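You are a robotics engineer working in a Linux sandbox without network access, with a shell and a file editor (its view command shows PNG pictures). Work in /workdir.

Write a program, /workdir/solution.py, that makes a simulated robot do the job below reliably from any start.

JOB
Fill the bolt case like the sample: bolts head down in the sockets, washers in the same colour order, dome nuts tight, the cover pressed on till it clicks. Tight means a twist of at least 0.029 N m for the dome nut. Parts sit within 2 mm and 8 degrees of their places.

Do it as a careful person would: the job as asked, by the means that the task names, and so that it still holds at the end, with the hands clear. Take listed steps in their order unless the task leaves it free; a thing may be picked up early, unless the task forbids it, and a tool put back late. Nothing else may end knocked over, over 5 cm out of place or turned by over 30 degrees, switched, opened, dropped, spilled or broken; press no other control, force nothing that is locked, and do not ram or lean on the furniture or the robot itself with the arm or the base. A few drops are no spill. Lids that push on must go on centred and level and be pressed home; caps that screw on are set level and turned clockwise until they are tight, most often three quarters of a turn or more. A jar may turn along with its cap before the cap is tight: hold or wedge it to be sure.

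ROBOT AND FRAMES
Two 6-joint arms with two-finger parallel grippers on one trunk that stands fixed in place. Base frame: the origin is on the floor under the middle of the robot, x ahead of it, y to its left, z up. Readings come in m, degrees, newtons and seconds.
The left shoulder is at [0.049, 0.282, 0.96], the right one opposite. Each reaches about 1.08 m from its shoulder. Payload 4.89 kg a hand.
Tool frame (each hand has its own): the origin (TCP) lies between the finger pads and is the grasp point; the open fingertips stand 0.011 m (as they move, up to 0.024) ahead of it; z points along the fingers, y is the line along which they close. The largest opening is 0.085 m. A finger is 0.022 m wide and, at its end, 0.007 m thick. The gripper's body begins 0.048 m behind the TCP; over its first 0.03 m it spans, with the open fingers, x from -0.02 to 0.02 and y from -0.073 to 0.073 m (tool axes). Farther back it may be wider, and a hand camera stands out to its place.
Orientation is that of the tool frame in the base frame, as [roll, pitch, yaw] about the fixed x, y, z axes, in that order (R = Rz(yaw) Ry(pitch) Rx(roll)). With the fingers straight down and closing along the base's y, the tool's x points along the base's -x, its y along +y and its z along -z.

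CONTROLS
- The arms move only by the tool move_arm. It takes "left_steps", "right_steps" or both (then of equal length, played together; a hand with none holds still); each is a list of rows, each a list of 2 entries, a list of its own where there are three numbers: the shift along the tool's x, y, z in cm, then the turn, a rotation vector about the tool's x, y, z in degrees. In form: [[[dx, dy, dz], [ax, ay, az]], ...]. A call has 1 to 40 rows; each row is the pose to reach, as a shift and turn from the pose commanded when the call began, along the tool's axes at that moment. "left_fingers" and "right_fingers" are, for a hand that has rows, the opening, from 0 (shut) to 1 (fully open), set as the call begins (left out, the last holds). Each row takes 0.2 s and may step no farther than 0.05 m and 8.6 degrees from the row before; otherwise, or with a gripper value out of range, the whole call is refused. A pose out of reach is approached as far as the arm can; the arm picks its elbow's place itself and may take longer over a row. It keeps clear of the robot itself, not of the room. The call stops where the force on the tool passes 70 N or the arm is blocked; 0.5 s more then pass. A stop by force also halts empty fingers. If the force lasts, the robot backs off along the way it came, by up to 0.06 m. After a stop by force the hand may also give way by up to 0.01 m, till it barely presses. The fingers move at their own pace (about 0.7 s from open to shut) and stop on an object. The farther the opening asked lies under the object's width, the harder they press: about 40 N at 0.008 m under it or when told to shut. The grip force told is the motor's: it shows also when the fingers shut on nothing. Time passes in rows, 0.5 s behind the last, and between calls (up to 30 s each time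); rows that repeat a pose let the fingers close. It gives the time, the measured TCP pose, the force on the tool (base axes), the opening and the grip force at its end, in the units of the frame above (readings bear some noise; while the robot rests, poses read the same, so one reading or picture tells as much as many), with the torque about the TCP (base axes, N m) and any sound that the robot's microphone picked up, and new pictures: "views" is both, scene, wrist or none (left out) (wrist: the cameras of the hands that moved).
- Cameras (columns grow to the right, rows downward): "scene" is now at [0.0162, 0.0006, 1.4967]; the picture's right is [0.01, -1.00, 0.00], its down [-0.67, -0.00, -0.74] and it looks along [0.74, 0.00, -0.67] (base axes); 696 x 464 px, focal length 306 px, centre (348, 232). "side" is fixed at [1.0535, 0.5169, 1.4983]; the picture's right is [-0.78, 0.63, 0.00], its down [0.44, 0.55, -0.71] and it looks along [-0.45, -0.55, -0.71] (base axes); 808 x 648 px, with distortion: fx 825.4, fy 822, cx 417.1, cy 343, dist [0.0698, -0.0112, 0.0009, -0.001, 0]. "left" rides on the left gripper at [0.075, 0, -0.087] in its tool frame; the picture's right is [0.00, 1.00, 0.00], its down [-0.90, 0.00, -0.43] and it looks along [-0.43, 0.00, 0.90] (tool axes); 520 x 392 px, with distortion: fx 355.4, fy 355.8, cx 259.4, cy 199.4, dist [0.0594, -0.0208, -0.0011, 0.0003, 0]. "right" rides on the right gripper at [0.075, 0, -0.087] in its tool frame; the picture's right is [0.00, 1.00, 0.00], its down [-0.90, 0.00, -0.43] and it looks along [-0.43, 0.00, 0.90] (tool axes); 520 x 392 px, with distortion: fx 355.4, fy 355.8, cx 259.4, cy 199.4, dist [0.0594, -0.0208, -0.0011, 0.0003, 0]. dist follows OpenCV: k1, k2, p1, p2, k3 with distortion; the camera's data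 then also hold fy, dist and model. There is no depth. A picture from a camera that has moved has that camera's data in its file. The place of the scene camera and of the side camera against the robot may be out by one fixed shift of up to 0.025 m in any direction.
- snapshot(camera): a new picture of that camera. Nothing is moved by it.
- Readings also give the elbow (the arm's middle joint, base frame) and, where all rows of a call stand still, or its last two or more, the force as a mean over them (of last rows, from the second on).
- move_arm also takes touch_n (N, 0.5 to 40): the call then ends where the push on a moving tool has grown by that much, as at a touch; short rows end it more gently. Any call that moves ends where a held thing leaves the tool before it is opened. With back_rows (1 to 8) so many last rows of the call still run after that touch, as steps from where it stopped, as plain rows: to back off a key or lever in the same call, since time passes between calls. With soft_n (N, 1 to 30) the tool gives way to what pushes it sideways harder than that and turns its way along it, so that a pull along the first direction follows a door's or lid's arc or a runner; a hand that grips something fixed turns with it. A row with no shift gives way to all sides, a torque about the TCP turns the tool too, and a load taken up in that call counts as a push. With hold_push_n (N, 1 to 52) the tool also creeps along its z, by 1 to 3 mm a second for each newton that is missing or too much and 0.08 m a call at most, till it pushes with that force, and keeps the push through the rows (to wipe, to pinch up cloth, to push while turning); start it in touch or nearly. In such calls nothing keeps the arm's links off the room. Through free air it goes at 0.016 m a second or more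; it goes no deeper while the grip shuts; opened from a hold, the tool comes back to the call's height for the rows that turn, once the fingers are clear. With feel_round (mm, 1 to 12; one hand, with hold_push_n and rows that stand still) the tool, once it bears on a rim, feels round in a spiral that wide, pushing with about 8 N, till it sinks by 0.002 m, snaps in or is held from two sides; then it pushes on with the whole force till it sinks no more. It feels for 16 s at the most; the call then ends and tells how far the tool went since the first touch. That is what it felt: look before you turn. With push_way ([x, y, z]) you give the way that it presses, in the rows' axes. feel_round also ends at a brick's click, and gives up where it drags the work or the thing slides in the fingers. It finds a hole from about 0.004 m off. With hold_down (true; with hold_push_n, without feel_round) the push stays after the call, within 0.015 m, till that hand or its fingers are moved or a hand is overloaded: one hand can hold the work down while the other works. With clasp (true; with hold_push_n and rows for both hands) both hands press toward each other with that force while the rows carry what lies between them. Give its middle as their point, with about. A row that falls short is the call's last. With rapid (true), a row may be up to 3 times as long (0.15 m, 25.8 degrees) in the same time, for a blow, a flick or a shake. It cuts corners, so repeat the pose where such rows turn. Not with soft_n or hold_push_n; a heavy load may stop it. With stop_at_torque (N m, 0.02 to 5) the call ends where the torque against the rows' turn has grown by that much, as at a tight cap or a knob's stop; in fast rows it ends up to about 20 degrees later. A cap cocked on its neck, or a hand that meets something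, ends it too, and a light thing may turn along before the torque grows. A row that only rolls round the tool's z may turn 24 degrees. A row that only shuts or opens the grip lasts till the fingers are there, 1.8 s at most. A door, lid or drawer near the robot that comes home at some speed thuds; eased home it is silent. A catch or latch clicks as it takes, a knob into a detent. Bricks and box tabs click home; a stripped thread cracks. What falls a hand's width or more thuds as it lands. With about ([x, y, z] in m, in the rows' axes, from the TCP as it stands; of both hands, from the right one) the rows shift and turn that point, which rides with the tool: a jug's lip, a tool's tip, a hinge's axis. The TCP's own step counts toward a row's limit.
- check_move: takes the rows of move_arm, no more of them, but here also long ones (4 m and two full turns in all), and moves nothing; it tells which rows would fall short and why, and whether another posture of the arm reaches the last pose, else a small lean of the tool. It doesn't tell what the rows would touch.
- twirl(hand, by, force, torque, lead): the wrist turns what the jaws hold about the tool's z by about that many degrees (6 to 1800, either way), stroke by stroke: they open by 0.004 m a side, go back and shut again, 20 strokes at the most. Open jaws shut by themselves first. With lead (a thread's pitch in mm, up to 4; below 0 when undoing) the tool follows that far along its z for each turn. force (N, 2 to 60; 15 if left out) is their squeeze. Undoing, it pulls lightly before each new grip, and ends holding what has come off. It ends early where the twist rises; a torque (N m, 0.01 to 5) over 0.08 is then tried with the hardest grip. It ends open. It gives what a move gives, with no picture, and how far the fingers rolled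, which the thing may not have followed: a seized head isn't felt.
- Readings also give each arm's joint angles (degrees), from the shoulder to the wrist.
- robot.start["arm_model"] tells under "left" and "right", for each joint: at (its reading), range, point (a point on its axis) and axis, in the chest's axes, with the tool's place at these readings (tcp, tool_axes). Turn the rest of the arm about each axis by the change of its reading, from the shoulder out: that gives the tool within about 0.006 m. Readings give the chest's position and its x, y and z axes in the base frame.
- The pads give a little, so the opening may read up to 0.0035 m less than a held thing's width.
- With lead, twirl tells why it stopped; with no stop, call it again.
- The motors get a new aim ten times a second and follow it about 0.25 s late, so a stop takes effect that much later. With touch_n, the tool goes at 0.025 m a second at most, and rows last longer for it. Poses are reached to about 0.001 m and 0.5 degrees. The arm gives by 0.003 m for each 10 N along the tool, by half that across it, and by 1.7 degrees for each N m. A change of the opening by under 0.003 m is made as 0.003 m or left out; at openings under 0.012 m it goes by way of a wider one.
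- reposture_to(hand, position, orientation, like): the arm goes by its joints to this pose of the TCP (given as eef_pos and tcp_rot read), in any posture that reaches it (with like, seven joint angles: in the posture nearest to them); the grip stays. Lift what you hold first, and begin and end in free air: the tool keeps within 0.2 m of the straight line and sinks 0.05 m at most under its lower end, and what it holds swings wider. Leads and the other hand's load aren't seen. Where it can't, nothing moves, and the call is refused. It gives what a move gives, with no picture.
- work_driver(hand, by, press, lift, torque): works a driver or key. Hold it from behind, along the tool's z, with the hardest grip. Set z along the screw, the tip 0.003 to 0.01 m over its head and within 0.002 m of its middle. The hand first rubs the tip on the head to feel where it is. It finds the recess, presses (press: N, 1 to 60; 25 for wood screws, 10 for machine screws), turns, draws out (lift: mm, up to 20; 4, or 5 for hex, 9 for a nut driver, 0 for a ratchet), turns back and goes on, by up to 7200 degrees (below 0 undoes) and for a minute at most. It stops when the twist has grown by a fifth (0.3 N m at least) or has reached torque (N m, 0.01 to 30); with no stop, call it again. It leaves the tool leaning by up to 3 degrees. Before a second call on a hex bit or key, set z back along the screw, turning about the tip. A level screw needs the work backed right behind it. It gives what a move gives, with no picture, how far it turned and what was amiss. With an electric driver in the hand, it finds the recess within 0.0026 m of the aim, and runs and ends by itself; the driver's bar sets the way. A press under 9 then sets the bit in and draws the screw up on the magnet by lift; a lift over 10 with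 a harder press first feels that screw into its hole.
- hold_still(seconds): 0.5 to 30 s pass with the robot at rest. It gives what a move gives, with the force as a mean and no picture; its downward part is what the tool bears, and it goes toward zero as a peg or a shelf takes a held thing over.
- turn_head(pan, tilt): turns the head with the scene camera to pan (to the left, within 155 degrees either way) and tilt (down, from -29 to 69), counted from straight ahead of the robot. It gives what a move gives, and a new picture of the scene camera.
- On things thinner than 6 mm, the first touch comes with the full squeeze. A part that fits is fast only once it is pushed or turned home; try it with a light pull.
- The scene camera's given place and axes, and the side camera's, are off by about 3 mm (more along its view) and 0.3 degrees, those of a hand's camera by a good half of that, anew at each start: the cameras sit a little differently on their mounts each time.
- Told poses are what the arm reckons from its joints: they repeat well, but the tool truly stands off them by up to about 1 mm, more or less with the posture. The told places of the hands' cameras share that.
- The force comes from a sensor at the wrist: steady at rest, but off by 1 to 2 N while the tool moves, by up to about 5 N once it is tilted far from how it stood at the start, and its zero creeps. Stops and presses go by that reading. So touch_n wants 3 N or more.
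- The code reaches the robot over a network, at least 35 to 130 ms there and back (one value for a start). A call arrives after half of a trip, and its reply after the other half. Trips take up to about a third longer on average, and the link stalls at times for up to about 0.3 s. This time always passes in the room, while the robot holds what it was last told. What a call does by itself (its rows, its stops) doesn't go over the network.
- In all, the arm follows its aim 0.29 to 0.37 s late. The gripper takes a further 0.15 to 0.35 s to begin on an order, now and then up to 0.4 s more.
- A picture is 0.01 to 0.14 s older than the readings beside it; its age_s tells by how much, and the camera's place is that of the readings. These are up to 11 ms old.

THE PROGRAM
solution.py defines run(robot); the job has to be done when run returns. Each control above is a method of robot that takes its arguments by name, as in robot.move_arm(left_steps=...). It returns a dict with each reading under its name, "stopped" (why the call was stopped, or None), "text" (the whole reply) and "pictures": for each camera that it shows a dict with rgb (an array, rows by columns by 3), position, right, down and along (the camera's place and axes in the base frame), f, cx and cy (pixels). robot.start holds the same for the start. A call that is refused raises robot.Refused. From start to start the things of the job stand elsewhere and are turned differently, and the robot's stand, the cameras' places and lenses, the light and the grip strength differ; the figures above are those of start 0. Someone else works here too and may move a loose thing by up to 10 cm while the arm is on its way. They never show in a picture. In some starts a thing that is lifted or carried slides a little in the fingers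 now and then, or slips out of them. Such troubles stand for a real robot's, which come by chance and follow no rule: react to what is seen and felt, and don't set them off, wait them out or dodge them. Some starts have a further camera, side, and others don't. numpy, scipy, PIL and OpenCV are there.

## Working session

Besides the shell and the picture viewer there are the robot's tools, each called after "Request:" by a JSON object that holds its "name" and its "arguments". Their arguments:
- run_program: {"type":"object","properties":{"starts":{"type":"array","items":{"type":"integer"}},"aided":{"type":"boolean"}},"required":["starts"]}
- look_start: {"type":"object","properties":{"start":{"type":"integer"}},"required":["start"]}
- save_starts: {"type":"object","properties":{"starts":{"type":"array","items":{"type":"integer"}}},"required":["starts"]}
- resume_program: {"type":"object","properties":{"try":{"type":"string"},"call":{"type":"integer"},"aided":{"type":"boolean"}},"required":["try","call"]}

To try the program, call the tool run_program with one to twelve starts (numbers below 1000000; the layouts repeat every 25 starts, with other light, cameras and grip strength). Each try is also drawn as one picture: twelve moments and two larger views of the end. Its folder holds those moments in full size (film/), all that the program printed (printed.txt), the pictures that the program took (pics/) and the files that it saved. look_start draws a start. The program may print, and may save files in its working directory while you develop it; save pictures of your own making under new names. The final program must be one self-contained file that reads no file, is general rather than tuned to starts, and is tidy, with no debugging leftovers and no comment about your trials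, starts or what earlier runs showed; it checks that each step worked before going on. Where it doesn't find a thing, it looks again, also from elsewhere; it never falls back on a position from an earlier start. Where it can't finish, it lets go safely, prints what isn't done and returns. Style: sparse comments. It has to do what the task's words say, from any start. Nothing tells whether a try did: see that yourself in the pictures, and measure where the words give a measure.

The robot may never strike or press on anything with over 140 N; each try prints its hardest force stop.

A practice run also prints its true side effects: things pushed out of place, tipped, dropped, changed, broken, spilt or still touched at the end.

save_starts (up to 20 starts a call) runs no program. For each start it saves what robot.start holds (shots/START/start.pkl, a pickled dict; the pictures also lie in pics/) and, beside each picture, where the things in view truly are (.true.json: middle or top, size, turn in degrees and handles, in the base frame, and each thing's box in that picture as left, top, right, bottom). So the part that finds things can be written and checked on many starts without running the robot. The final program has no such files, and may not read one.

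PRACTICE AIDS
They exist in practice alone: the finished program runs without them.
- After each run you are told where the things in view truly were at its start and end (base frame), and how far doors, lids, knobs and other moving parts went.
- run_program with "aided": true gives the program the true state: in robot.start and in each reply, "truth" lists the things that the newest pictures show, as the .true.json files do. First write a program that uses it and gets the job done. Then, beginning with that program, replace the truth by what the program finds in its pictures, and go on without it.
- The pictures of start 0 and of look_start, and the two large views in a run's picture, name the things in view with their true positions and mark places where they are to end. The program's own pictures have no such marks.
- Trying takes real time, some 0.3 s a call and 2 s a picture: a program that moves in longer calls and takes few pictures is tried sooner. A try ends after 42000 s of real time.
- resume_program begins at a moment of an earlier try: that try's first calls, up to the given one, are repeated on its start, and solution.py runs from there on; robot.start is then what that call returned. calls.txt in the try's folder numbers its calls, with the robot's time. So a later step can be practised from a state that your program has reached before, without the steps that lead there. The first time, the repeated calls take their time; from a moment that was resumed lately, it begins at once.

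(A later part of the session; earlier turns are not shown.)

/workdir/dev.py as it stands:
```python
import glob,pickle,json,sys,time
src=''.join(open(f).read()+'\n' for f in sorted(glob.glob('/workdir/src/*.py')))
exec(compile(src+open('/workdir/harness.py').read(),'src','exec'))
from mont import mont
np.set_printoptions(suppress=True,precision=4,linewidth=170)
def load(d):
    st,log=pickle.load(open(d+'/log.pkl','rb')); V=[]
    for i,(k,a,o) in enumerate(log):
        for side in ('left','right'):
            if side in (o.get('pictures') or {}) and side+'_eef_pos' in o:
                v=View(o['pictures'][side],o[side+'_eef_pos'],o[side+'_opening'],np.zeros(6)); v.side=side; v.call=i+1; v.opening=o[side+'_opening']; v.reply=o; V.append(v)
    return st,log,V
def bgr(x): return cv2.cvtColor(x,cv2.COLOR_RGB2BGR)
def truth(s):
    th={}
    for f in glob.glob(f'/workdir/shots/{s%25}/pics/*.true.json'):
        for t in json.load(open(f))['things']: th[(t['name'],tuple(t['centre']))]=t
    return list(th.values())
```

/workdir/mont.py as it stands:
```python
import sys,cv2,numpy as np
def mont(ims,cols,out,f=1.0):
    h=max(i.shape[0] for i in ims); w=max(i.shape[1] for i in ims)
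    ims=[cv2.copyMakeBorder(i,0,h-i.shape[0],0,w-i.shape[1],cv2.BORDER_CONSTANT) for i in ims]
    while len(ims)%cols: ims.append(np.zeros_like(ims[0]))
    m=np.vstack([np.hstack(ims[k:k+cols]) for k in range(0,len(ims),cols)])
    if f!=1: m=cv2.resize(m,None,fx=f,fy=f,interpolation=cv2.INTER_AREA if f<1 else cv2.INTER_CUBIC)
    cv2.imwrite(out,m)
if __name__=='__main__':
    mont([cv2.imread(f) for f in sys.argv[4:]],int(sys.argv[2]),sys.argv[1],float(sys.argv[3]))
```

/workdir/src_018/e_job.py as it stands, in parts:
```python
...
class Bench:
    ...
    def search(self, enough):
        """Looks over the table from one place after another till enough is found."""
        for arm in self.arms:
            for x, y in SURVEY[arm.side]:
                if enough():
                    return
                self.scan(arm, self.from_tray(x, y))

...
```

```bash
cd /workdir && for d in runs/023_start* runs/018_start0 runs/022_start11; do echo $d; grep -E 'tight|nut top' $d/debug.txt | sed -E 's/wash\([^)]*\)//' | cut -c1-170; done
```

```text
runs/023_start1
[212]    tight -0.3514 0 [-1.5 -3.5 17. ] [ 0.3816 -0.4665 -1.1736] bolt(800,-162,821 y-155 t0)  nut(800,-162,830 y-34 t0)
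[218]    tight -10.22 1 [-3.9  0.5 17.2] [-0.1621  0.3597 -1.3738] bolt(800,-162,821 y154 t0)  nut(800,-162,829 y-121 t0)
[224]    tight 12.88 2 [-0.8 -1.4 18.3] [ 0.7527  0.0207 -1.2734] bolt(800,-162,821 y86 t0)  nut(800,-162,829 y170 t0)
[230]    tight 9.432 3 [-3.2 -3.3 18.4] [ 0.3769 -0.5256 -1.3734] bolt(801,-162,821 y12 t3)  nut(801,-161,829 y96 t3)
[235]   nut top 18.19 bolt(800,-162,821 y26 t0)  nut(800,-162,829 y110 t0)
[278]    tight -27.72 1 [-1.1  0.2 16.7] [ 0.4344  0.044  -1.1736] bolt(802,-123,823 y91 t16)  nut(804,-122,831 y-144 t16)
[284]    tight 6.659 1 [-2.3 -2.2 17.7] [ 0.3498 -0.1021 -1.2735] bolt(801,-125,821 y82 t5)  nut(802,-125,830 y163 t5)
[290]    tight 16.26 2 [-3.8  1.  17.2] [ 0.1533  1.2039 -1.3738] bolt(800,-125,821 y26 t0)  nut(800,-125,829 y101 t0)
[296]    tight 19.44 3 [ 0.3 -1.6 18.2] [ 0.5929  0.0219 -1.3738] bolt(800,-125,821 y-33 t0)  nut(800,-125,829 y41 t0)
[301]   nut top 18.08 bolt(800,-124,821 y-32 t0)  nut(800,-124,829 y42 t0)
[342]    tight 7.385 0 [-0.4 -1.6 16.4] [ 0.708  -0.0888 -1.2738]  bolt(800,-87,821 y23 t1) nut(800,-86,830 y-75 t1)
[348]    tight -16.56 1 [-2.  -2.3 18.2] [ 0.548   0.1333 -1.273 ]  bolt(800,-86,821 y-25 t0) nut(799,-86,829 y-168 t0)
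[354]    tight 4.715 1 [-2.3 -1.5 18.4] [ 0.1596 -0.4542 -1.1735]  bolt(801,-86,821 y-99 t3) nut(801,-86,830 y117 t3)
[360]    tight 8.254 1 [-2.4  0.1 18.6] [ 1.077   0.1693 -1.1736]  bolt(800,-87,821 y-172 t0) nut(800,-87,829 y43 t0)
[366]    tight 8.065 1 [-1.2 -0.9 17.3] [ 0.8002 -0.2943 -1.0738]  bolt(801,-86,821 y127 t1) nut(801,-86,829 y-27 t1)
[372]    tight 3.385 1 [-1.9  0.5 18.9] [ 0.422   0.6442 -1.2734]  bolt(800,-87,821 y57 t0) nut(800,-87,829 y-101 t0)
[378]    tight -9.301 2 [-2.4  2.7 18.4] [ 0.9652  0.6403 -1.3735]  bolt(800,-87,821 y-25 t0) nut(800,-87,829 y178 t0)
[384]    tight 16.48 3 [-3.2  3.6 17.2] [ 0.1142  0.9353 -1.4731]  bolt(800,-87,821 y-94 t0) nut(800,-87,829 y108 t0)
[389]   nut top 18.1  bolt(800,-87,821 y-94 t0) nut(800,-86,829 y108 t0)
[432]    tight 7.011 0 [-0.1  1.  16.4] [ 0.5098  0.3088 -1.2738] bolt(800,-49,821 y-96 t0)  nut(800,-49,830 y163 t0)
[438]    tight 5.775 0 [-2.7  3.2 18.6] [-0.2598  1.3144 -1.2736] bolt(800,-49,821 y-122 t0)  nut(800,-49,829 y91 t0)
[444]    tight -12.05 1 [-1.   3.  18.3] [ 0.3581  0.0502 -1.3735] bolt(800,-49,821 y154 t0)  nut(800,-49,829 y5 t0)
[450]    tight 11.56 2 [-4.   2.9 16.7] [ 0.1059  0.5743 -1.2728] bolt(800,-49,821 y85 t0)  nut(800,-49,829 y-67 t0)
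[456]    tight 19.31 3 [-3.8  2.9 17.6] [ 0.5895  0.5846 -1.1737] bolt(800,-49,821 y27 t0)  nut(800,-49,829 y-126 t0)
[461]   nut top 18.09 bolt(800,-49,821 y27 t0)  nut(800,-49,829 y-126 t0)
runs/023_start12
[225]    tight 1.353 0 [-3.5 -0.6 18.8] [-0.4044 -0.9675 -1.1671] bolt(850,-12,821 y-154 t0)  nut(850,-12,830 y117 t0)
[231]    tight -14.77 1 [-4.   1.4 18.5] [-0.2507  0.4217 -1.1672] bolt(850,-12,821 y155 t0)  nut(850,-12,829 y24 t0)
[237]    tight 4.76 1 [-0.8 -0.7 18.5] [ 0.3515 -0.7396 -1.2674] bolt(850,-12,821 y82 t0)  nut(850,-12,829 y-52 t0)
[243]    tight 16.16 2 [-2.6  0.9 17.7] [ 0.0183  0.2844 -1.267 ] bolt(850,-12,821 y25 t0)  nut(850,-12,829 y-113 t0)
[249]    tight 19.7 3 [-4.5  1.5 18.7] [-0.2073 -0.2517 -1.3675] bolt(850,-12,821 y-33 t0)  nut(850,-12,829 y-172 t0)
[254]   nut top 18.39 bolt(850,-12,821 y-33 t0)  nut(850,-12,829 y-171 t0)
[297]    tight 5.043 0 [-0.6 -0.7 16.7] [ 0.0204 -0.3386 -1.3673]  bolt(850,26,821 y24 t0) nut(850,26,830 y119 t0)
[303]    tight -21.2 1 [-1.   1.  17.9] [ 0.2934 -0.1117 -1.3675]  bolt(850,26,821 y-27 t0) nut(850,26,829 y22 t0)
[309]    tight 11.48 2 [-0.8 -0.3 17.1] [ 0.1378 -0.0867 -1.2676]  bolt(850,26,821 y-95 t0) nut(850,26,829 y-46 t0)
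[315]    tight 5.733 2 [-2.   2.2 18.3] [ 0.7312  0.6953 -1.3674]  bolt(851,25,821 y-170 t2) nut(851,25,830 y-121 t2)
[321]    tight 3.263 2 [-2.4  1.2 17.8] [ 1.0645  0.401  -1.0675]  bolt(851,26,821 y122 t1) nut(851,26,829 y163 t1)
[327]    tight -9.161 3 [-1.2  0.9 18.1] [ 0.5341 -0.5054 -1.3671]  bolt(850,26,821 y34 t0) nut(850,26,829 y75 t0)
[332]   nut top 18.21  bolt(850,26,821 y33 t0) nut(850,26,829 y73 t0)
[373]    tight 7.237 0 [-1.8  1.5 18.7] [ 0.5749 -0.3757 -1.3675] bolt(850,64,821 y-154 t0)  nut(850,64,830 y78 t0)
[379]    tight -17.82 1 [-1.3  1.8 17. ] [ 0.5028  0.3134 -1.2676] bolt(850,64,821 y152 t0)  nut(850,64,829 y-18 t0)
[385]    tight 4.187 1 [-1.3  1.3 17. ] [ 0.4208 -0.459  -1.3676] bolt(850,63,821 y81 t0)  nut(850,63,829 y-95 t0)
[391]    tight 20.44 2 [-2.5  3.8 17.2] [ 0.6109  0.5966 -1.3669] bolt(850,64,821 y25 t0)  nut(850,64,829 y-152 t0)
[397]    tight 21.99 3 [-1.4 -1.  17.7] [ 0.05   -0.7414 -1.3676] bolt(850,64,821 y-33 t0)  nut(850,64,829 y150 t0)
[402]   nut top 18.29 bolt(850,64,821 y-33 t0)  nut(850,64,829 y150 t0)
[451]    tight 5.01 0 [-2.8 -1.4 15.5] [ 0.2946 -0.2808 -0.2262]  bolt(850,101,821 y90 t0) nut(850,101,830 y-58 t0)
[457]    tight 8.872 0 [-1.7 -0.3 16.3] [ 0.5697  0.5321 -0.3256]  bolt(850,102,821 y85 t0) nut(850,102,829 y-128 t0)
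[463]    tight 11.29 1 [-1.4  4.4 17.2] [ 0.71    0.8437 -1.6529]  bolt(850,101,821 y26 t0) nut(850,101,829 y165 t0)
[469]    tight 16.06 2 [-2.9  0.  18.8] [-0.577  -0.9092 -1.5464]  bolt(850,101,821 y-33 t0) nut(850,101,829 y105 t0)
[475]    tight 20.07 3 [-0.3  1.7 16.7] [ 0.6507  0.4453 -1.8464]  bolt(850,101,821 y-93 t0) nut(850,101,829 y43 t0)
[480]   nut top 18.28  bolt(850,101,821 y-93 t0) nut(850,101,829 y43 t0)
runs/023_start13
[182]    tight 6.222 0 [-1.5 -1.3 17.3] [ 0.3646  0.0511 -1.2738] bolt(850,-162,821 y-155 t0)  nut(850,-162,830 y149 t0)
[188]    tight 11.53 1 [-3.4  1.2 16. ] [ 0.2731  0.2572 -0.1739] bolt(850,-162,821 y-155 t0)  nut(850,-162,829 y83 t0)
[194]    tight -0.07284 1 [-0.9 -0.6 15.6] [ 0.1336 -0.0278 -0.1739] bolt(850,-162,821 y148 t0)  nut(850,-162,829 y7 t0)
[200]    tight 18.73 2 [-2.3 -1.2 16.3] [ 0.1618 -0.1524  0.2262] bolt(850,-162,821 y87 t0)  nut(850,-162,829 y-54 t0)
[206]    tight 18.86 3 [-1.5 -1.3 18.5] [-0.0286 -0.185   0.2267] bolt(850,-162,821 y27 t0)  nut(850,-162,829 y-114 t0)
[211]   nut top 18.28 bolt(850,-162,821 y28 t0)  nut(850,-162,829 y-114 t0)
[252]    tight 9.923 1 [-0.9  1.2 17.3] [ 0.4515 -0.1623 -0.4738] bolt(851,-124,821 y146 t4)  nut(851,-123,830 y-76 t4)
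[258]    tight 5.189 1 [-3.3  1.1 17.4] [0.5397 0.3589 0.3262] bolt(850,-124,821 y144 t0)  nut(850,-124,829 y-146 t0)
[264]    tight -2.159 1 [-1.   0.7 17.6] [ 0.426  -0.0309 -1.2734] bolt(850,-124,821 y86 t0)  nut(850,-124,829 y140 t0)
[270]    tight 23.93 2 [-3.9  1.  18.3] [0.1005 0.3555 0.6261] bolt(850,-124,821 y27 t0)  nut(850,-124,829 y80 t0)
[276]    tight 18.18 3 [-4.9 -1.8 18.2] [ 0.1529  0.3122 -0.074 ] bolt(850,-124,821 y-33 t0)  nut(850,-124,829 y20 t0)
[281]   nut top 18.2 bolt(850,-124,821 y-33 t0)  nut(850,-124,829 y20 t0)
[322]    tight -2.012 0 [-3.2  1.3 17.7] [ 0.4684  0.4353 -0.0739]  bolt(850,-86,821 y-35 t0) nut(850,-86,830 y40 t0)
[328]    tight -15.82 1 [-2.9 -1.  17.6] [ 0.2665 -0.1916 -1.2735]  bolt(850,-87,821 y-84 t0) nut(850,-87,829 y-55 t0)
[334]    tight -17.4 2 [-1.5 -0.9 17.6] [ 0.3949 -0.0618  0.1265]  bolt(850,-86,821 y-147 t0) nut(850,-86,829 y-152 t0)
[340]    tight 12.76 3 [-1.6 -1.7 17.4] [ 0.424  -0.5803 -0.1738]  bolt(850,-86,821 y145 t0) nut(850,-86,829 y139 t0)
[345]   nut top 18.1  bolt(850,-86,821 y145 t0) nut(850,-86,829 y139 t0)
[392]    tight -3.224 0 [-1.3 -1.2 17.2] [ 0.4888 -0.0286  0.027 ] bolt(851,-48,821 y89 t0)  nut(851,-48,830 y117 t0)
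[398]    tight 14.5 1 [-3.7 -0.1 17.1] [-0.0134  0.2234 -0.2739] bolt(850,-48,821 y85 t0)  nut(850,-48,829 y46 t0)
[404]    tight 7.142 1 [-0.8  0.5 16.6] [ 0.0983 -0.1744  0.0263] bolt(850,-48,821 y23 t0)  nut(850,-48,829 y-26 t0)
[410]    tight 21.64 2 [-2.1 -2.1 16.8] [ 0.2471 -0.3687 -0.0738] bolt(850,-48,821 y-33 t0)  nut(850,-48,829 y-83 t0)
[416]    tight 16.83 3 [-2.  -0.9 17. ] [ 0.3814 -0.806   0.2274] bolt(850,-48,821 y-94 t0)  nut(850,-48,829 y-145 t0)
[421]   nut top 17.96 bolt(850,-48,821 y-94 t0)  nut(850,-48,829 y-144 t0)
runs/023_start18
[194]    tight 4.246 0 [-2.1 -0.9 18.3] [ 0.3117 -0.1717 -1.0555] bolt(900,-162,821 y-96 t0)  nut(900,-162,830 y147 t0)
[200]    tight -18.47 1 [-2.  -2.  18.3] [ 0.3416 -0.4063 -1.0555] bolt(900,-162,821 y-146 t0)  nut(900,-162,829 y55 t0)
[206]    tight 8.822 1 [-1.3 -1.1 19.2] [ 0.5149 -0.35   -1.255 ] bolt(901,-161,822 y143 t6)  nut(901,-161,830 y-21 t6)
[212]    tight 10.7 2 [-2.1 -3.6 16.4] [ 0.6475 -0.5575 -1.0552] bolt(900,-162,821 y76 t1)  nut(900,-162,829 y-89 t1)
[218]    tight 25.6 3 [-4.4 -2.  18.3] [ 0.2948 -0.419  -0.9555] bolt(900,-162,821 y27 t0)  nut(900,-162,829 y-139 t0)
[223]   nut top 18.6 bolt(900,-162,821 y27 t0)  nut(900,-162,829 y-139 t0)
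[274]    tight 2.2 0 [-0.8 -1.4 17.6] [ 0.4846 -0.2457 -1.0552] bolt(900,-124,821 y-156 t0)  nut(900,-124,830 y-33 t0)
[280]    tight 1.707 0 [ 0.2  0.7 17.4] [ 0.3375  0.5009 -1.1552] bolt(900,-124,821 y166 t1)  nut(901,-124,829 y-111 t1)
[286]    tight 4.536 0 [ 0.2 -1.1 18. ] [ 0.5078 -0.4102 -0.9555] bolt(900,-124,821 y92 t0)  nut(900,-124,829 y174 t0)
[292]    tight 4.02 0 [-1.4 -1.3 17.6] [ 0.1397 -0.0373 -1.0554] bolt(900,-124,821 y21 t2)  nut(900,-124,830 y102 t2)
[298]    tight 24.53 1 [-1.8  0.5 17.8] [ 0.2534  0.5329 -1.155 ] bolt(900,-124,821 y-33 t0)  nut(900,-124,829 y46 t0)
[304]    tight 8.22 1 [-1.8 -2.  18.3] [ 0.246  -0.4626 -0.9554] bolt(901,-124,821 y-107 t2)  nut(901,-124,830 y-27 t2)
[310]    tight 7.747 1 [-2.2 -1.5 18.1] [ 0.4198  0.0661 -0.9555] bolt(900,-124,821 y-167 t1)  nut(900,-124,829 y-97 t1)
[316]    tight 5.119 1 [-3.5 -0.2 18.3] [ 0.0388  0.4415 -0.955 ] bolt(899,-124,821 y117 t1)  nut(899,-124,829 y-173 t1)
[322]    tight -6.268 1 [-3.5 -1.1 17.9] [-0.1408 -0.3712 -0.9554] bolt(900,-125,821 y34 t0)  nut(900,-125,829 y107 t0)
[328]    tight 13.38 2 [-0.7 -1.7 18.3] [ 0.1856 -0.1427 -0.9552] bolt(900,-124,821 y-35 t0)  nut(900,-124,829 y38 t0)
[334]    tight 19.59 3 [-0.5 -1.5 15.9] [ 0.2382 -0.1723 -1.0554] bolt(900,-124,821 y-93 t0)  nut(900,-124,829 y-21 t0)
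[339]   nut top 18.51 bolt(900,-124,821 y-93 t0)  nut(900,-124,829 y-21 t0)
[386]    tight 11.55 1 [-0.3 -2.7 18. ] [ 0.4322 -0.767  -1.4203]  bolt(900,-85,822 y29 t9) nut(900,-83,831 y-178 t9)
[392]    tight 20.13 2 [-3.6 -1.9 17.8] [ 0.304   0.1717 -1.4205]  bolt(900,-86,821 y27 t0) nut(900,-86,829 y126 t0)
[398]    tight 7.659 2 [ 0.5 -1.  18.2] [ 0.4438 -0.2978 -1.5207]  bolt(900,-86,821 y-37 t0) nut(900,-86,829 y53 t0)
[404]    tight 14.98 3 [-3.  -3.  17.2] [ 0.0619  0.0326 -1.32  ]  bolt(900,-86,821 y-98 t0) nut(900,-86,829 y-10 t0)
[409]   nut top 18.49  bolt(900,-86,821 y-96 t0) nut(900,-86,829 y-7 t0)
runs/023_start2
runs/023_start4
[187]    tight 2.261 0 [-0.9 -0.4 18.3] [ 0.213  -0.4451 -1.0492] bolt(849,-12,821 y146 t1)  nut(849,-12,829 y117 t1)
[193]    tight 2.468 0 [-2.4 -0.1 17.7] [-0.0145 -1.0097 -1.0491] bolt(850,-12,821 y121 t0)  nut(850,-12,829 y41 t0)
[199]    tight -7.533 0 [ 1.9  2.8 16.1] [ 1.4312  0.9785 -0.9495] bolt(850,-12,821 y35 t0)  nut(850,-12,829 y-45 t0)
[205]    tight 10.58 1 [-2.2  2.4 18.1] [ 0.0857  0.0003 -1.1497] bolt(850,-13,821 y-34 t0)  nut(850,-13,829 y-114 t0)
[211]    tight 18.41 2 [-1.9  2.1 18.5] [ 0.3757 -0.0121 -1.1497] bolt(850,-12,821 y-93 t0)  nut(850,-12,829 y-173 t0)
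[217]    tight 18.27 3 [-2.9  2.3 17.9] [ 0.2412 -0.0583 -1.0497] bolt(850,-12,821 y-153 t0)  nut(850,-12,829 y127 t0)
[222]   nut top 18.51 bolt(850,-12,821 y-153 t0)  nut(850,-12,829 y127 t0)
[263]    tight 8.032 0 [-3.7  1.1 18.4] [ 0.0728 -0.8564 -0.9494] bolt(850,26,821 y-95 t0)  nut(850,26,830 y-57 t0)
[269]    tight 23.82 1 [-1.7  1.9 16.9] [ 0.4642  0.1939 -0.9491] bolt(850,26,821 y-93 t0)  nut(850,26,829 y-109 t0)
[275]    tight 19.56 2 [-3.2  0.6 17.1] [-0.0751 -0.8122 -1.0497] bolt(850,26,821 y-153 t0)  nut(850,26,829 y-169 t0)
[281]    tight 18.45 3 [-3.3  0.6 18.5] [ 0.0881 -0.5593 -0.9497] bolt(850,26,821 y147 t0)  nut(850,26,829 y131 t0)
[286]   nut top 18.61 bolt(850,26,821 y147 t0)  nut(850,26,829 y131 t0)
[329]    tight 0.1401 0 [-2.6 -1.4 19.1] [ 0.3053 -0.748  -1.1489]  bolt(850,64,821 y-93 t0) nut(850,64,830 y116 t0)
[335]    tight -11.07 1 [-2.2  1.  17.5] [ 0.134  -0.4613 -0.9495]  bolt(850,64,821 y-146 t0) nut(850,64,829 y26 t0)
[341]    tight 11.45 2 [-1.8  1.8 16.3] [ 1.4467  0.459  -0.9493]  bolt(851,64,821 y141 t3) nut(851,63,830 y-48 t3)
[347]    tight 13.07 3 [-4.  0. 19.] [ 0.4278 -0.6597 -1.1497]  bolt(850,64,821 y85 t0) nut(850,64,829 y-109 t0)
[352]   nut top 18.51  bolt(850,64,821 y85 t0) nut(850,64,829 y-109 t0)
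[401]    tight 6.512 0 [-2.7 -1.2 16.4] [-0.0757 -0.699  -1.1584] bolt(850,102,821 y-93 t0)  nut(850,102,830 y3 t0)
[407]    tight 19.04 1 [-4.1  3.9 18.5] [ 0.8328  1.1806 -1.4661] bolt(850,102,821 y-95 t0)  nut(850,102,829 y-55 t0)
[413]    tight 14.75 2 [-4.  -1.8 17.7] [-0.1617 -0.7889 -1.2527] bolt(850,102,821 y-154 t0)  nut(850,102,829 y-120 t0)
[419]    tight 10.24 3 [-4.5  0.6 18.3] [ 0.712   0.7317 -1.7584] bolt(850,102,821 y145 t0)  nut(850,102,829 y170 t0)
[424]   nut top 18.33 bolt(850,102,821 y145 t0)  nut(850,102,829 y170 t0)
runs/018_start0
[277]   nut top 18.21 bolt(800,-62,821 y155 t0) washer(799,-62,820 y82 t0) nut(800,-62,829 y-2 t0)
[413]   nut top 18.21 bolt(800,-24,821 y35 t0) washer(800,-24,820 y-161 t0) nut(800,-24,829 y-2 t0)
[565]   nut top 18.31 bolt(800,14,821 y25 t0) washer(800,14,820 y4 t0) nut(800,14,829 y-31 t0)
[729]   nut top 18.31 washer(800,52,820 y17 t0) bolt(800,52,821 y-33 t0) nut(800,52,829 y-147 t0)
runs/022_start11
```

```bash
cd /workdir && cat runs/023_start1/printed.txt | head -40; cat > t5.py <<'E'
from dev import *
st,log=pickle.load(open(sys.argv[1]+'/log.pkl','rb'))
print(log[233][2].keys())
for t in log[229][2]['truth']: print(t)
print(log[229][2]['text'])
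E
python t5.py runs/023_start1
```

```text
The case is filled and closed.
dict_keys(['stopped', 'text', 'clock', 'left_eef_pos', 'left_tcp_rot', 'left_wrist_force', 'left_moment', 'left_opening', 'left_finger_force', 'left_joint angles', 'left_elbow', 'right_eef_pos', 'right_tcp_rot', 'right_wrist_force', 'right_moment', 'right_opening', 'right_finger_force', 'right_joint angles', 'right_elbow', "right joints allow a turn about the tool's z of", 'chest position', 'chest axes', 'head pan, tilt', 'truth', 'pictures'])
{'name': 'short plate bolt', 'centre': [0.8, -0.048, 0.821], 'size': [0.01, 0.012, 0.016], 'yaw': -90.0, 'tilt': 0, 'foot_top_z': [0.813, 0.829]}
{'name': 'blue trim washer', 'centre': [0.8, -0.048, 0.82], 'size': [0.02, 0.019, 0.006], 'yaw': -131.0, 'tilt': 0, 'foot_top_z': [0.817, 0.823]}
{'name': 'short plate bolt', 'centre': [0.8, -0.124, 0.821], 'size': [0.01, 0.012, 0.016], 'yaw': 92.0, 'tilt': 0, 'foot_top_z': [0.813, 0.829]}
{'name': 'red trim washer', 'centre': [0.8, -0.086, 0.82], 'size': [0.02, 0.019, 0.006], 'yaw': -22.0, 'tilt': 0, 'foot_top_z': [0.817, 0.823]}
{'name': 'short plate bolt', 'centre': [0.801, -0.162, 0.821], 'size': [0.01, 0.012, 0.016], 'yaw': 12.0, 'tilt': 3, 'foot_top_z': [0.813, 0.829]}
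{'name': 'purple trim washer', 'centre': [0.801, -0.124, 0.82], 'size': [0.02, 0.019, 0.006], 'yaw': -37.0, 'tilt': 0, 'foot_top_z': [0.817, 0.823]}
{'name': 'short plate bolt', 'centre': [0.8, -0.086, 0.821], 'size': [0.01, 0.012, 0.016], 'yaw': 30.0, 'tilt': 0, 'foot_top_z': [0.813, 0.829]}
{'name': 'green trim washer', 'centre': [0.801, -0.161, 0.82], 'size': [0.02, 0.019, 0.006], 'yaw': 98.0, 'tilt': 3, 'foot_top_z': [0.816, 0.824]}
{'name': 'dome nut', 'centre': [0.801, -0.161, 0.829], 'size': [0.01, 0.012, 0.012], 'yaw': 96.0, 'tilt': 3, 'foot_top_z': [0.823, 0.836]}
{'name': 'dome nut', 'centre': [0.87, -0.277, 0.806], 'size': [0.01, 0.012, 0.012], 'yaw': 122.0, 'tilt': 0, 'foot_top_z': [0.8, 0.812]}
{'name': 'dome nut', 'centre': [0.832, -0.253, 0.806], 'size': [0.01, 0.012, 0.012], 'yaw': 130.0, 'tilt': 0, 'foot_top_z': [0.8, 0.812]}
{'name': 'dome nut', 'centre': [0.766, -0.246, 0.806], 'size': [0.01, 0.012, 0.012], 'yaw': -117.0, 'tilt': 0, 'foot_top_z': [0.8, 0.812]}
{'name': 'clear case cover', 'centre': [0.691, -0.128, 0.817], 'size': [0.168, 0.05, 0.034], 'yaw': 79.0, 'tilt': 0, 'foot_top_z': [0.8, 0.834]}
{'name': 'bolt case tray', 'centre': [0.8, -0.105, 0.81], 'size': [0.17, 0.052, 0.014], 'yaw': -90.0, 'tilt': 0, 'foot_top_z': [0.803, 0.817]}
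{'name': 'finished sample', 'centre': [0.895, -0.105, 0.834], 'size': [0.18, 0.056, 0.068], 'yaw': -90.0, 'tilt': 0, 'foot_top_z': [0.8, 0.868]}
{'name': 'packing slip', 'centre': [0.985, -0.145, 0.8], 'size': [0.105, 0.074, 0.0], 'yaw': -87.0, 'tilt': 0, 'foot_top_z': [0.8, 0.8]}
clock: 561.9
left_eef_pos: [0.5401, 0.4199, 1.0588]
left_tcp_rot: [179.9, 0.2, 180.0]
left_wrist_force: [-0.1, 0.0, -0.1]
left_mean force: [-0.2, -0.09, -0.07]
left_moment: [0.0, -0.02, -0.02]
left_opening: 0.0276
left_finger_force: 0.1
left_joint angles: [-16.2, -3.1, 0.0, 105.4, 102.6, 90.0, -16.2]
left_elbow: [0.04, 0.4069, 1.3841]
right_eef_pos: [0.7986, -0.1624, 0.8467]
right_tcp_rot: [-179.9, 0.3, 121.6]
right_wrist_force: [-0.7, -0.6, 3.2]
right_mean force: [-0.27, -1.09, 3.25]
right_moment: [0.09, 0.08, 0.02]
right_opening: 0.0204
right_finger_force: 0.1
right_joint angles: [9.5, 47.4, 0.0, 66.5, 113.9, 90.4, 67.9]
right_elbow: [0.367, -0.3619, 1.248]
right joints allow a turn about the tool's z of: [100.0, -240.0]
chest position: [-0.0002, -0.0, 0.96]
chest axes: [[1.0, 0.0, 0.0001], [0.0, 1.0, 0.0], [-0.0001, 0.0, 1.0]]
head pan, tilt: [3.7, 33.3]
```

```bash
cd /workdir && cat > t6.py <<'E'
import re,sys
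for d in sys.argv[1:]:
    print(d); tot=None
    for l in open(d+'/debug.txt'):
        b=re.search(r'bolt\(\S+ y(-?\d+) t(\d+)',l); n=re.search(r'nut\(\S+ y(-?\d+) t(\d+)',l)
        if not(b and n): continue
        rel=int(n[1])-int(b[1])
        if ' touch ' in l: tot=0; last=rel; out=[]
        elif 'stroke' in l: tot+=(last-rel+60)%360-60; last=rel
        elif 'tight' in l: tot+=(last-rel+120)%360-120; last=rel; out.append(tot)
        elif 'nut top' in l: tot+=(last-rel+120)%360-120; print('  ',out,tot,'bolt',(int(b[1])%60)-30)
E
python t6.py runs/023_start*; ls -la runs/023_start1 runs/021_start11; for r in 019_start0 020_start11 021_start11 022_start11; do echo $r; grep -v -E 'blob|press|back' runs/$r/debug.txt | cut -c1-200 | head -40; done
```

```text
runs/023_start1
   [1756, 1792, 1793, 1793] 1793 bolt -4
   [1749, 1793, 1799, 1800] 1800 bolt -2
   [1748, 1793, 1794, 1795, 1804, 1808, 1807, 1808] 1808 bolt -4
   [1751, 1797, 1799, 1802, 1803] 1803 bolt -3
runs/023_start12
   [1754, 1796, 1799, 1803, 1804] 1803 bolt -3
   [1751, 1797, 1797, 1797, 1805, 1805] 1806 bolt 3
   [1748, 1790, 1796, 1797, 1797] 1797 bolt -3
   [1752, 1817, 1825, 1826, 1828] 1828 bolt -3
runs/023_start13
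   [1751, 1817, 1836, 1836, 1836] 1837 bolt -2
   [1751, 1819, 1835, 1836, 1836] 1836 bolt -3
   [1754, 1800, 1834, 1835] 1835 bolt -5
   [1757, 1824, 1834, 1835, 1836] 1835 bolt -4
runs/023_start18
   [1750, 1792, 1797, 1798, 1799] 1799 bolt -3
   [1751, 1791, 1792, 1793, 1795, 1794, 1804, 1804, 1801, 1801, 1802] 1802 bolt -3
   [1753, 1807, 1816, 1818] 1817 bolt -6
runs/023_start2
runs/023_start4
   [1753, 1804, 1804, 1804, 1804, 1804] 1804 bolt -3
   [1745, 1799, 1799, 1799] 1799 bolt -3
   [1756, 1793, 1794, 1799] 1799 bolt -5
   [1751, 1807, 1813, 1822] 1822 bolt -5
runs/021_start11:
total 1072
drwxr-xr-x  3 agent agent   4096 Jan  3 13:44 .
drwxr-xr-x 37 agent agent   4096 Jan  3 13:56 ..
-rw-r--r--  1 agent agent   4129 Jan  1  1970 calls.txt
-rw-r--r--  1 agent agent    449 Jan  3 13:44 debug.txt
drwxr-xr-x  2 agent agent   4096 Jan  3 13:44 film
-rw-r--r--  1 agent agent 980996 Jan  1  1970 film.png
-rw-r--r--  1 agent agent  10841 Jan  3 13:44 log.pkl
-rw-r--r--  1 agent agent    546 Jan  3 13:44 printed.txt
-rw-r--r--  1 agent agent  73416 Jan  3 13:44 solution.py

runs/023_start1:
total 65840
drwxr-xr-x  4 agent agent     4096 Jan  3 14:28 .
drwxr-xr-x 37 agent agent     4096 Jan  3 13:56 ..
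-rw-r--r--  1 agent agent    11039 Jan  1  1970 calls.txt
-rw-r--r--  1 agent agent    32229 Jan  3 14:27 debug.txt
drwxr-xr-x  2 agent agent     4096 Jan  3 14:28 film
-rw-r--r--  1 agent agent  1582918 Jan  1  1970 film.png
-rw-r--r--  1 agent agent 65621806 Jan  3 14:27 log.pkl
drwxr-xr-x  2 agent agent    12288 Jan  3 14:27 pics
-rw-r--r--  1 agent agent       31 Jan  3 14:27 printed.txt
-rw-r--r--  1 agent agent    64763 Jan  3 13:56 solution.py
-rw-r--r--  1 agent agent    70977 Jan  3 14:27 states.pkl
019_start0
[0] begin -10.16 6.745 phi   4.0 rel 295.0 nut  141.0 z 0.8300 t1
[2]  grip 9.9 phi   4.0 rel 295.0 nut  141.0 z 0.8300 t1
[5] 0 phi -13.0 rel 218.0 nut   21.0 z 0.8290 t0 -> phi  -4.0 rel 219.0 nut   13.0 z 0.8290 t0 seen spring -9.2 share 0.43
[7]  grip 9.9 phi  -8.0 rel 221.0 nut   19.0 z 0.8300 t1
[10] 1 phi  27.0 rel 195.0 nut -102.0 z 0.8290 t0 -> phi   3.0 rel 196.0 nut  -77.0 z 0.8290 t0 seen spring 25.7 share 0.42
[12]  grip 11.5 phi   2.0 rel 195.0 nut  -77.0 z 0.8290 t0
[15] 2 phi -29.0 rel 195.0 nut -166.0 z 0.8290 t0 -> phi -29.0 rel 195.0 nut -166.0 z 0.8290 t0 seen spring -1.5 share 0.42
[17]  grip 9.9 phi -29.0 rel 195.0 nut -166.0 z 0.8300 t1
[19] 3 phi -25.0 rel 195.0 nut  130.0 z 0.8300 t1 -> phi  -5.0 rel 195.0 nut  110.0 z 0.8290 t0 seen spring -20.5 share 0.40
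[21]  grip 11.5 phi  -5.0 rel 195.0 nut  110.0 z 0.8290 t2
[23] 4 phi -25.0 rel 195.0 nut   70.0 z 0.8300 t1 -> phi  -4.0 rel 195.0 nut   49.0 z 0.8290 t0 seen spring -18.3 share 0.39
[25]  grip 11.2 phi  -4.0 rel 195.0 nut   49.0 z 0.8300 t2
[27] 5 phi -22.0 rel 196.0 nut    8.0 z 0.8300 t0 -> phi  -4.0 rel 196.0 nut  -10.0 z 0.8290 t0 seen spring -15.0 share 0.36
[29]  grip 9.9 phi -20.0 rel 196.0 nut    6.0 z 0.8290 t0
[31] 6 phi -17.0 rel 196.0 nut  -57.0 z 0.8290 t0 -> phi  -4.0 rel 195.0 nut  -71.0 z 0.8290 t0 seen spring -13.4 share 0.39
[33]  grip 9.9 phi -17.0 rel 196.0 nut  -57.0 z 0.8290 t0
[35] 7 phi -14.0 rel 196.0 nut -120.0 z 0.8290 t0 -> phi  -3.0 rel 195.0 nut -132.0 z 0.8290 t0 seen spring -12.0 share 0.41
[37]  grip 9.9 phi -14.0 rel 195.0 nut -121.0 z 0.8290 t0
[39] 8 phi -11.0 rel 195.0 nut  176.0 z 0.8290 t0 -> phi  -4.0 rel 195.0 nut  169.0 z 0.8290 t0 seen spring -10.7 share 0.43
[41]  grip 9.9 phi -10.0 rel 195.0 nut  175.0 z 0.8290 t0
[43] 9 phi  -7.0 rel 195.0 nut  112.0 z 0.8290 t0 -> phi  -5.0 rel 195.0 nut  110.0 z 0.8290 t0 seen spring -7.0 share 0.38
[45]  grip 9.9 phi  -6.0 rel 196.0 nut  112.0 z 0.8300 t2
[47] 10 phi  -4.0 rel 195.0 nut   49.0 z 0.8300 t2 -> phi  -4.0 rel 195.0 nut   49.0 z 0.8290 t0 seen spring 2.0 share 0.42
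[49]  grip 9.9 phi  -4.0 rel 195.0 nut   49.0 z 0.8290 t1
[51] 11 phi  -1.0 rel 196.0 nut  -13.0 z 0.8290 t1 -> phi  -1.0 rel 196.0 nut  -13.0 z 0.8290 t0 seen spring -0.6 share 0.40
[53]  grip 9.9 phi  -1.0 rel 196.0 nut  -13.0 z 0.8300 t2
[55] 12 phi   2.0 rel 196.0 nut  -76.0 z 0.8300 t2 -> phi   2.0 rel 196.0 nut  -76.0 z 0.8290 t0 seen spring -0.6 share 0.42
[57]  grip 9.9 phi   2.0 rel 195.0 nut  -77.0 z 0.8300 t1
[59] 13 phi   5.0 rel 196.0 nut -139.0 z 0.8300 t1 -> phi   5.0 rel 196.0 nut -139.0 z 0.8290 t0 seen spring -0.8 share 0.41
[61]  grip 9.9 phi   4.0 rel 195.0 nut -139.0 z 0.8300 t3
[63] 14 phi   7.0 rel 196.0 nut  159.0 z 0.8300 t2 -> phi   4.0 rel 195.0 nut  161.0 z 0.8290 t0 seen spring 5.3 share 0.44
[65]  grip 9.9 phi   6.0 rel 195.0 nut  159.0 z 0.8290 t1
[67] 15 phi   9.0 rel 195.0 nut   96.0 z 0.8300 t1 -> phi   5.0 rel 196.0 nut  101.0 z 0.8290 t0 seen spring 8.0 share 0.42
[69]  grip 9.9 phi  10.0 rel 195.0 nut   95.0 z 0.8290 t0
[71] 16 phi  13.0 rel 195.0 nut   32.0 z 0.8290 t0 -> phi   4.0 rel 195.0 nut   41.0 z 0.8290 t0 seen spring 10.9 share 0.41
[73]  grip 9.9 phi  14.0 rel 195.0 nut   31.0 z 0.8290 t0
[75] 17 phi  17.0 rel 196.0 nut  -31.0 z 0.8290 t0 -> phi   4.0 rel 195.0 nut  -19.0 z 0.8290 t0 seen spring 12.7 share 0.39
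[77]  grip 9.9 phi  16.0 rel 195.0 nut  -31.0 z 0.8300 t0
[79] 18 phi  19.0 rel 195.0 nut  -94.0 z 0.8300 t0 -> phi   4.0 rel 195.0 nut  -79.0 z 0.8290 t0 seen spring 16.2 share 0.38
[81]  grip 9.9 phi  20.0 rel 195.0 nut  -95.0 z 0.8290 t0
020_start11
[0] begin 30.14 6.66 phi   0.0 rel  90.0 nut   60.0 at [899. -11. 830.] t2 [899.9 -11.7 817.1]
[1]     [ 0.3 -0.4  6.8] [ 0.6 -2.  -0.9] 10
[2] 0 12 0 phi   1.0 rel 331.0 nut  -60.0 at [900. -11. 831.] t2 -> phi   1.0 rel 331.0 nut  -60.0 at [899. -12. 830.] t0 seen spring -0.6 share 0.39
[4]     [ 0.3 -0.5  6.3] [-0.3 -1.4 -0.7] 10
[5] 1 16 0 phi   1.0 rel 211.0 nut  180.0 at [900. -11. 830.] t2 -> phi   1.0 rel 211.0 nut  180.0 at [899. -12. 830.] t0 seen spring -0.5 share 0.41
[7]     [ 0.5 -0.8  5.6] [ 0.9 -3.  -0.7] 10
[8] 2 24.5 0 phi  14.0 rel 104.0 nut   60.0 at [900. -11. 830.] t2 -> phi   3.0 rel 104.0 nut   71.0 at [899. -12. 829.] t0 seen spring 10.5 share 0.37
[10]     [ 0.7 -0.5  6. ] [ 2.2 -4.  -0.8] 10
[11] 3 24.5 0 phi -12.0 rel  77.0 nut  -61.0 at [900. -11. 830.] t3 -> phi  -3.0 rel  78.0 nut  -69.0 at [900. -12. 829.] t0 seen spring -11.4 share 0.40
[13]     [ 0.7 -0.3  6.4] [ 1.1 -3.7 -0.3] 10
[14] 4 24.5 0 phi -15.0 rel  75.0 nut  180.0 at [900. -12. 830.] t3 -> phi  -3.0 rel  76.0 nut  169.0 at [900. -12. 829.] t0 seen spring -11.6 share 0.43
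[16]     [0.5 0.  5.8] [ 1.7 -2.7  0. ] 10
[17] 5 24.5 0 phi -13.0 rel  76.0 nut   59.0 at [900. -11. 830.] t3 -> phi  -3.0 rel  77.0 nut   50.0 at [900. -12. 829.] t0 seen spring -11.8 share 0.41
[19]     [0.1 0.5 5. ] [ 0.2 -0.8  4.5] 10
[21] 6 24.5 4 phi -21.0 rel  69.0 nut  -60.0 at [900. -12. 829.] t0 -> phi  -2.0 rel  70.0 nut  -78.0 at [900. -12. 829.] t0 seen spring -18.4 share 0.39
[23]     [0.3 0.5 4.7] [ 1.5 -0.8  4. ] 10
[25] 7 24.5 4 phi -20.0 rel  70.0 nut  180.0 at [900. -12. 829.] t1 -> phi  -2.0 rel  70.0 nut  162.0 at [900. -12. 829.] t0 seen spring -18.5 share 0.28
[26] real time 136.8
021_start11
[0] begin 30.14 6.66 phi   0.0 rel  90.0 nut   60.0 at [899. -11. 830.] t2 [899.9 -11.7 817.1]
  File "solution.py", line 1388, in run
    try: _run(r)
         ~~~~^^^
  File "solution.py", line 1346, in run
    a=rel(arm); dbg('   ',(hold.at()-collar)*1000,arm.force,arm.opening*1000)
  File "solution.py", line 1323, in rel
    b,n=T['bolt'],T['nut']
        ~^^^^^^^^
KeyError: 'bolt'

[1] real time 7.194
022_start11
[0] begin 30.14 6.66 phi   0.0 rel  90.0 nut   60.0 at [899. -11. 830.] t2 [899.9 -11.7 817.1]
[1]     [ 0.3 -0.5  6.8] [-0.4 -2.6 -0.2] 10
[2] 0 120 0 {'washer': 55.0, 'nut': -60.0} -> {'washer': 55.0, 'nut': -60.0} seen spring -0.2 share 0.41
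[4]     [ 0.3 -0.7  6.7] [ 2.7 -3.1  0.1] 10
[5] 1 120 0 {'washer': 44.0, 'nut': 180.0} -> {'washer': 50.0, 'nut': -179.0} seen spring -0.9 share 0.40
[9]    op 10 [ 0.3 -0.3 18.6] 4.695 -0.7336 end [-1.2 -4.5 19.5] [ 0.5 -0.7  5.2]
[10]     [ 0.3 -0.4  5.2] [ 0.7 -2.5  3.7] 10
[11] 2 79 18 {'washer': 47.0, 'nut': 102.0} -> {'washer': 47.0, 'nut': 102.0} seen spring 4.3 share 0.38
[15]    op 10 [-5.1 -2.8 16.7] 4.847 -0.5707 end [-4.1 -2.5 18.8] [0.4 0.7 5. ]
[16]     [0.4 0.6 4.9] [-0.6 -2.6  4.8] 10
[17] 3 79 18 {'washer': 23.0, 'nut': 27.0} -> {'washer': 43.0, 'nut': 46.0} seen spring 21.0 share 0.38
[21]    op 10 [-2.  -2.7 17.9] 5.08 -0.3437 end [-3.  -4.5 18.4] [ 0.5 -0.   4.9]
[22]     [ 0.4 -0.   4.9] [-0.2 -4.8  4.9] 10
[23] 4 79 18 {'washer': -21.0, 'nut': -30.0} -> {'washer': -19.0, 'nut': -28.0} seen spring 6.8 share 0.42
[27]    op 10 [-3.1 -2.1 17.8] 4.973 -0.4546 end [-4.6 -2.2 19.7] [0.4 0.5 4.8]
[28]     [0.4 0.6 4.8] [-0.1 -4.9  4.3] 10
[29] 5 79 18 {'washer': -86.0, 'nut': -102.0} -> {'washer': -78.0, 'nut': -93.0} seen spring 11.7 share 0.40
[33]    op 10 [-6.  -2.  18.4] 5.094 -0.33 end [-4.2 -2.4 20.1] [0.6 1.4 4.6]
[34]     [0.6 1.2 4.7] [-1.  -2.9  4.7] 10
[35] 6 79 18 {'washer': -150.0, 'nut': -168.0} -> {'washer': -138.0, 'nut': -156.0} seen spring 15.8 share 0.38
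[39]    op 10 [-3.8 -0.2 16.7] 4.86 -0.5626 end [ 0.2 -3.7 19.4] [0.4 0.8 4.6]
[40]     [0.  0.9 4.7] [ 3.3 -4.1  2.8] 10
[41] 7 101 18 {'washer': 130.0, 'nut': 111.0} -> {'washer': 109.0, 'nut': 92.0} seen spring -13.2 share 0.38
[45]    op 10 [-2.6 -2.5 17.4] 4.747 -0.6631 end [ 2.1 -1.7 18.7] [0.5 1.  4.8]
[46]     [0.2 1.  4.9] [ 5.  -4.1  3.2] 10
[47] 8 101 18 {'washer': 10.0, 'nut': -8.0} -> {'washer': -11.0, 'nut': -29.0} seen spring -19.4 share 0.33
[51]    op 10 [-4.7  0.1 23.4] 4.56 -2.971 end [-5.1  1.2 25.2] [0.7 1.3 4.2]
[52]     [0.6 1.1 4.2] [0.8 0.4 5.4] 10
[53] 9 79 25 {'washer': -87.0, 'nut': -108.0} -> {'washer': -78.0, 'nut': -99.0} seen spring 9.9 share 0.40
[57]    op 10 [-4.7  2.4 25.2] 4.587 -2.942 end [-1.9  1.2 26.4] [0.9 0.6 4.2]
[58]     [0.8 0.6 4.2] [0.5 0.7 3.9] 10
[59] 10 79 25 {'washer': -136.0, 'nut': -176.0} -> {'washer': -137.0, 'nut': -176.0} seen spring 3.2 share 0.40
[60] real time 355.5
```

```bash
cd /workdir && for r in 008 009 010 011 012 013 014 015 016 017; do echo "== $r"; head -c 300 runs/${r}_start0/printed.txt; grep -v -E 'blob|press|back' runs/${r}_start0/debug.txt | cut -c1-170 | tail -9; done
```

```text
== 008
[ 0.7987 -0.0066  0.8004] 0.20863160183901452 [ 0.8937 -0.0063  0.8004] [np.float64(151.6132191140941), np.float64(-99.22317428952537), np.float64(-5.163671812465746), np.float64(-134.9208620823422)]
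right table 0.799976357408134 mount [-0.813   0.5916  0.5791  0.1888  4.6504  2.0277] 0.066051901021== 009
start t 406.3 tcp [799.8 -61.9 849.8] yaw 3.2 op 20.0 F [ 0.4 -0.1  1.3] M [-0.03, 0.07, 0.01] ff 0.1 ["right joints allow a turn about the tool's z of: [160.0, -180.0]"] [('e bolt', [0.8, -0.062, 0.821], -148.0, 0), ('washer', [0.801, -0.062, 0.82], 129.0, 0), ('me nut', [0.8, -0.062, 0.829], 33.0,== 010
free yaw 63.0 Mz 0.008 sd 0.004 [-0.28, -0.7, 0.64] [129.0, 33.0]
grip yaw 63.0 Mz 0.005 sd 0.005 [-0.21, -0.68, 0.61] [129.0, 33.0]
turn yaw 58.9 Mz 0.012 sd 0.004 [0.33, -0.69, 0.34] [125.0, 29.0]
turn yaw 55.1 Mz 0.008 sd 0.004 [-0.34, -0.91, 0.13] [121.0, 25.0]
turn yaw 51.0 Mz 0.013 sd 0.005 [-== 011
    {'olt': (-155.0, 0, 0.821), 'her': (121.0, 0, 0.82), 'nut': (48.0, 0, 0.83)} rel 203.0
240 0.02 240.0 3 None 387.3 []
    {'olt': (-155.0, 0, 0.821), 'her': (121.0, 0, 0.82), 'nut': (172.0, 0, 0.83)} rel 327.0
60 0.02 60.0 1 None 399.1 []
    {'olt': (-155.0, 0, 0.821), 'her': (120.0, 0, 0.82), == 012
    {'her': (129.0, 0, 0.82), 'nut': (33.0, 0, 0.829)} rel None
turned t 411.8 tcp [800.  -61.3 850.4] yaw 53.2 op 9.9 F [-0.9 -0.4  0.8] M [0.05, -0.09, 0.02] ff 39.8 [] [119.0, 23.0]
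0 10 Mz held 0.018 free 0.013 diff 0.005
    {'her': (123.0, 0, 0.82), 'nut': (27.0, 0, 0.829)} rel None
turned t 4== 013
0 turned 119.7 Mz 0.000 Mt -0.027 -> Mz 0.010 Mt 0.029 [ 0.1 -1.3 11.6] z 852.7 op 9.9 None ([-156.0, 118.0, -72.0], 0.831, 1) free Mz 0.020 Mt 0.022 ([-156.0, 119.0, -71.0], 0.832, 0)
1 turned 68.0 Mz 0.010 Mt -0.018 -> Mz 0.000 Mt 0.007 [-0.3 -0.2  1.4] z 849.1 op 9.9 stopped in row 11 (right hand== 014
Fit(at=array([0.7159, 0.0503, 0.8   ]), yaw=np.float64(4.511335871182382), energy=np.float64(0.010559686349940626), share=np.float32(0.57161176)) [([0.716, 0.051, 0.817], -86.0, 0, [0.8, 0.834])]
Fit(at=array([0.7158, 0.051 , 0.8   ]), yaw=np.float64(4.504378593061119), energy=np.float64(0.003483366== 015
push 0 0 0
   touch [ 0.1 -0.2 -4.5] [ 0.  -0.1  0.8] t 141.7 [([0.8, -0.062, 0.821], -151.0, 0)] []
   push [ 0.7 -0.5 -5. ] [-1.8  0.8  9.3] t 143.9 [([0.801, -0.062, 0.821], -151.0, 0)] []
   up [ 0.6 -0.3  6.8] [-0.1 -0.2  0.2] t 146.0 [([0.801, -0.062, 0.833], -151.0, 0)] []
push 0.6 0 0
   tou== 016
0 0 0
   touch [ 0.4  0.4 -1.2] [-0.1 -0.7  1.6] op 9.9 [(0.8, -0.062, 0.821, -151.0, 0), (0.8, -0.062, 0.834, 104.0, 0)] None
   turned [ 0.4  0.4 -1.2] [-0.3 -0.7  1.2] op 9.9 [(0.8, -0.062, 0.821, -151.0, 0), (0.8, -0.062, 0.834, 104.0, 0)] None
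   pull [0.2 0.2 0.8] [ 0.1 -0.7  0. ] op 9.9 [(0.8== 017
Stopped: the bolt slid in the fingers. Not done: bolt 2, bolt 3, bolt 4, washer 1, washer 2, washer 3, washer 4, nut 1, nut 2, nut 3, nut 4, set the cover on, press the cover home.
[116]   grip 5.6 37.9
[117]   in hand [-0.6  2.2  0. ] 0.1234 5.6
[117] MISHAP the bolt slid in the fingers
[122] pick bolt [ 742.8 -200.9  800.1] yaw 6 sh 0.82 hue 0 b 0.39 right 1.251 0 5.508 30.08
[123]   look bolt [ 743.3 -200.7  800.1] yaw 5 sh 0.81 hue 0 b 0.39
[126]   grip 5.6 37.7
[127]   in hand [-2.6 -3.5  0. ] 0.1522 5.6
[127] MISHAP the bolt slid in the fingers
[133] real time 354.8grep: runs/008_start0/debug.txt: No such file or directory
grep: runs/009_start0/debug.txt: No such file or directory
grep: runs/010_start0/debug.txt: No such file or directory
grep: runs/011_start0/debug.txt: No such file or directory
grep: runs/012_start0/debug.txt: No such file or directory
grep: runs/013_start0/debug.txt: No such file or directory
grep: runs/014_start0/debug.txt: No such file or directory
grep: runs/015_start0/debug.txt: No such file or directory
grep: runs/016_start0/debug.txt: No such file or directory
```

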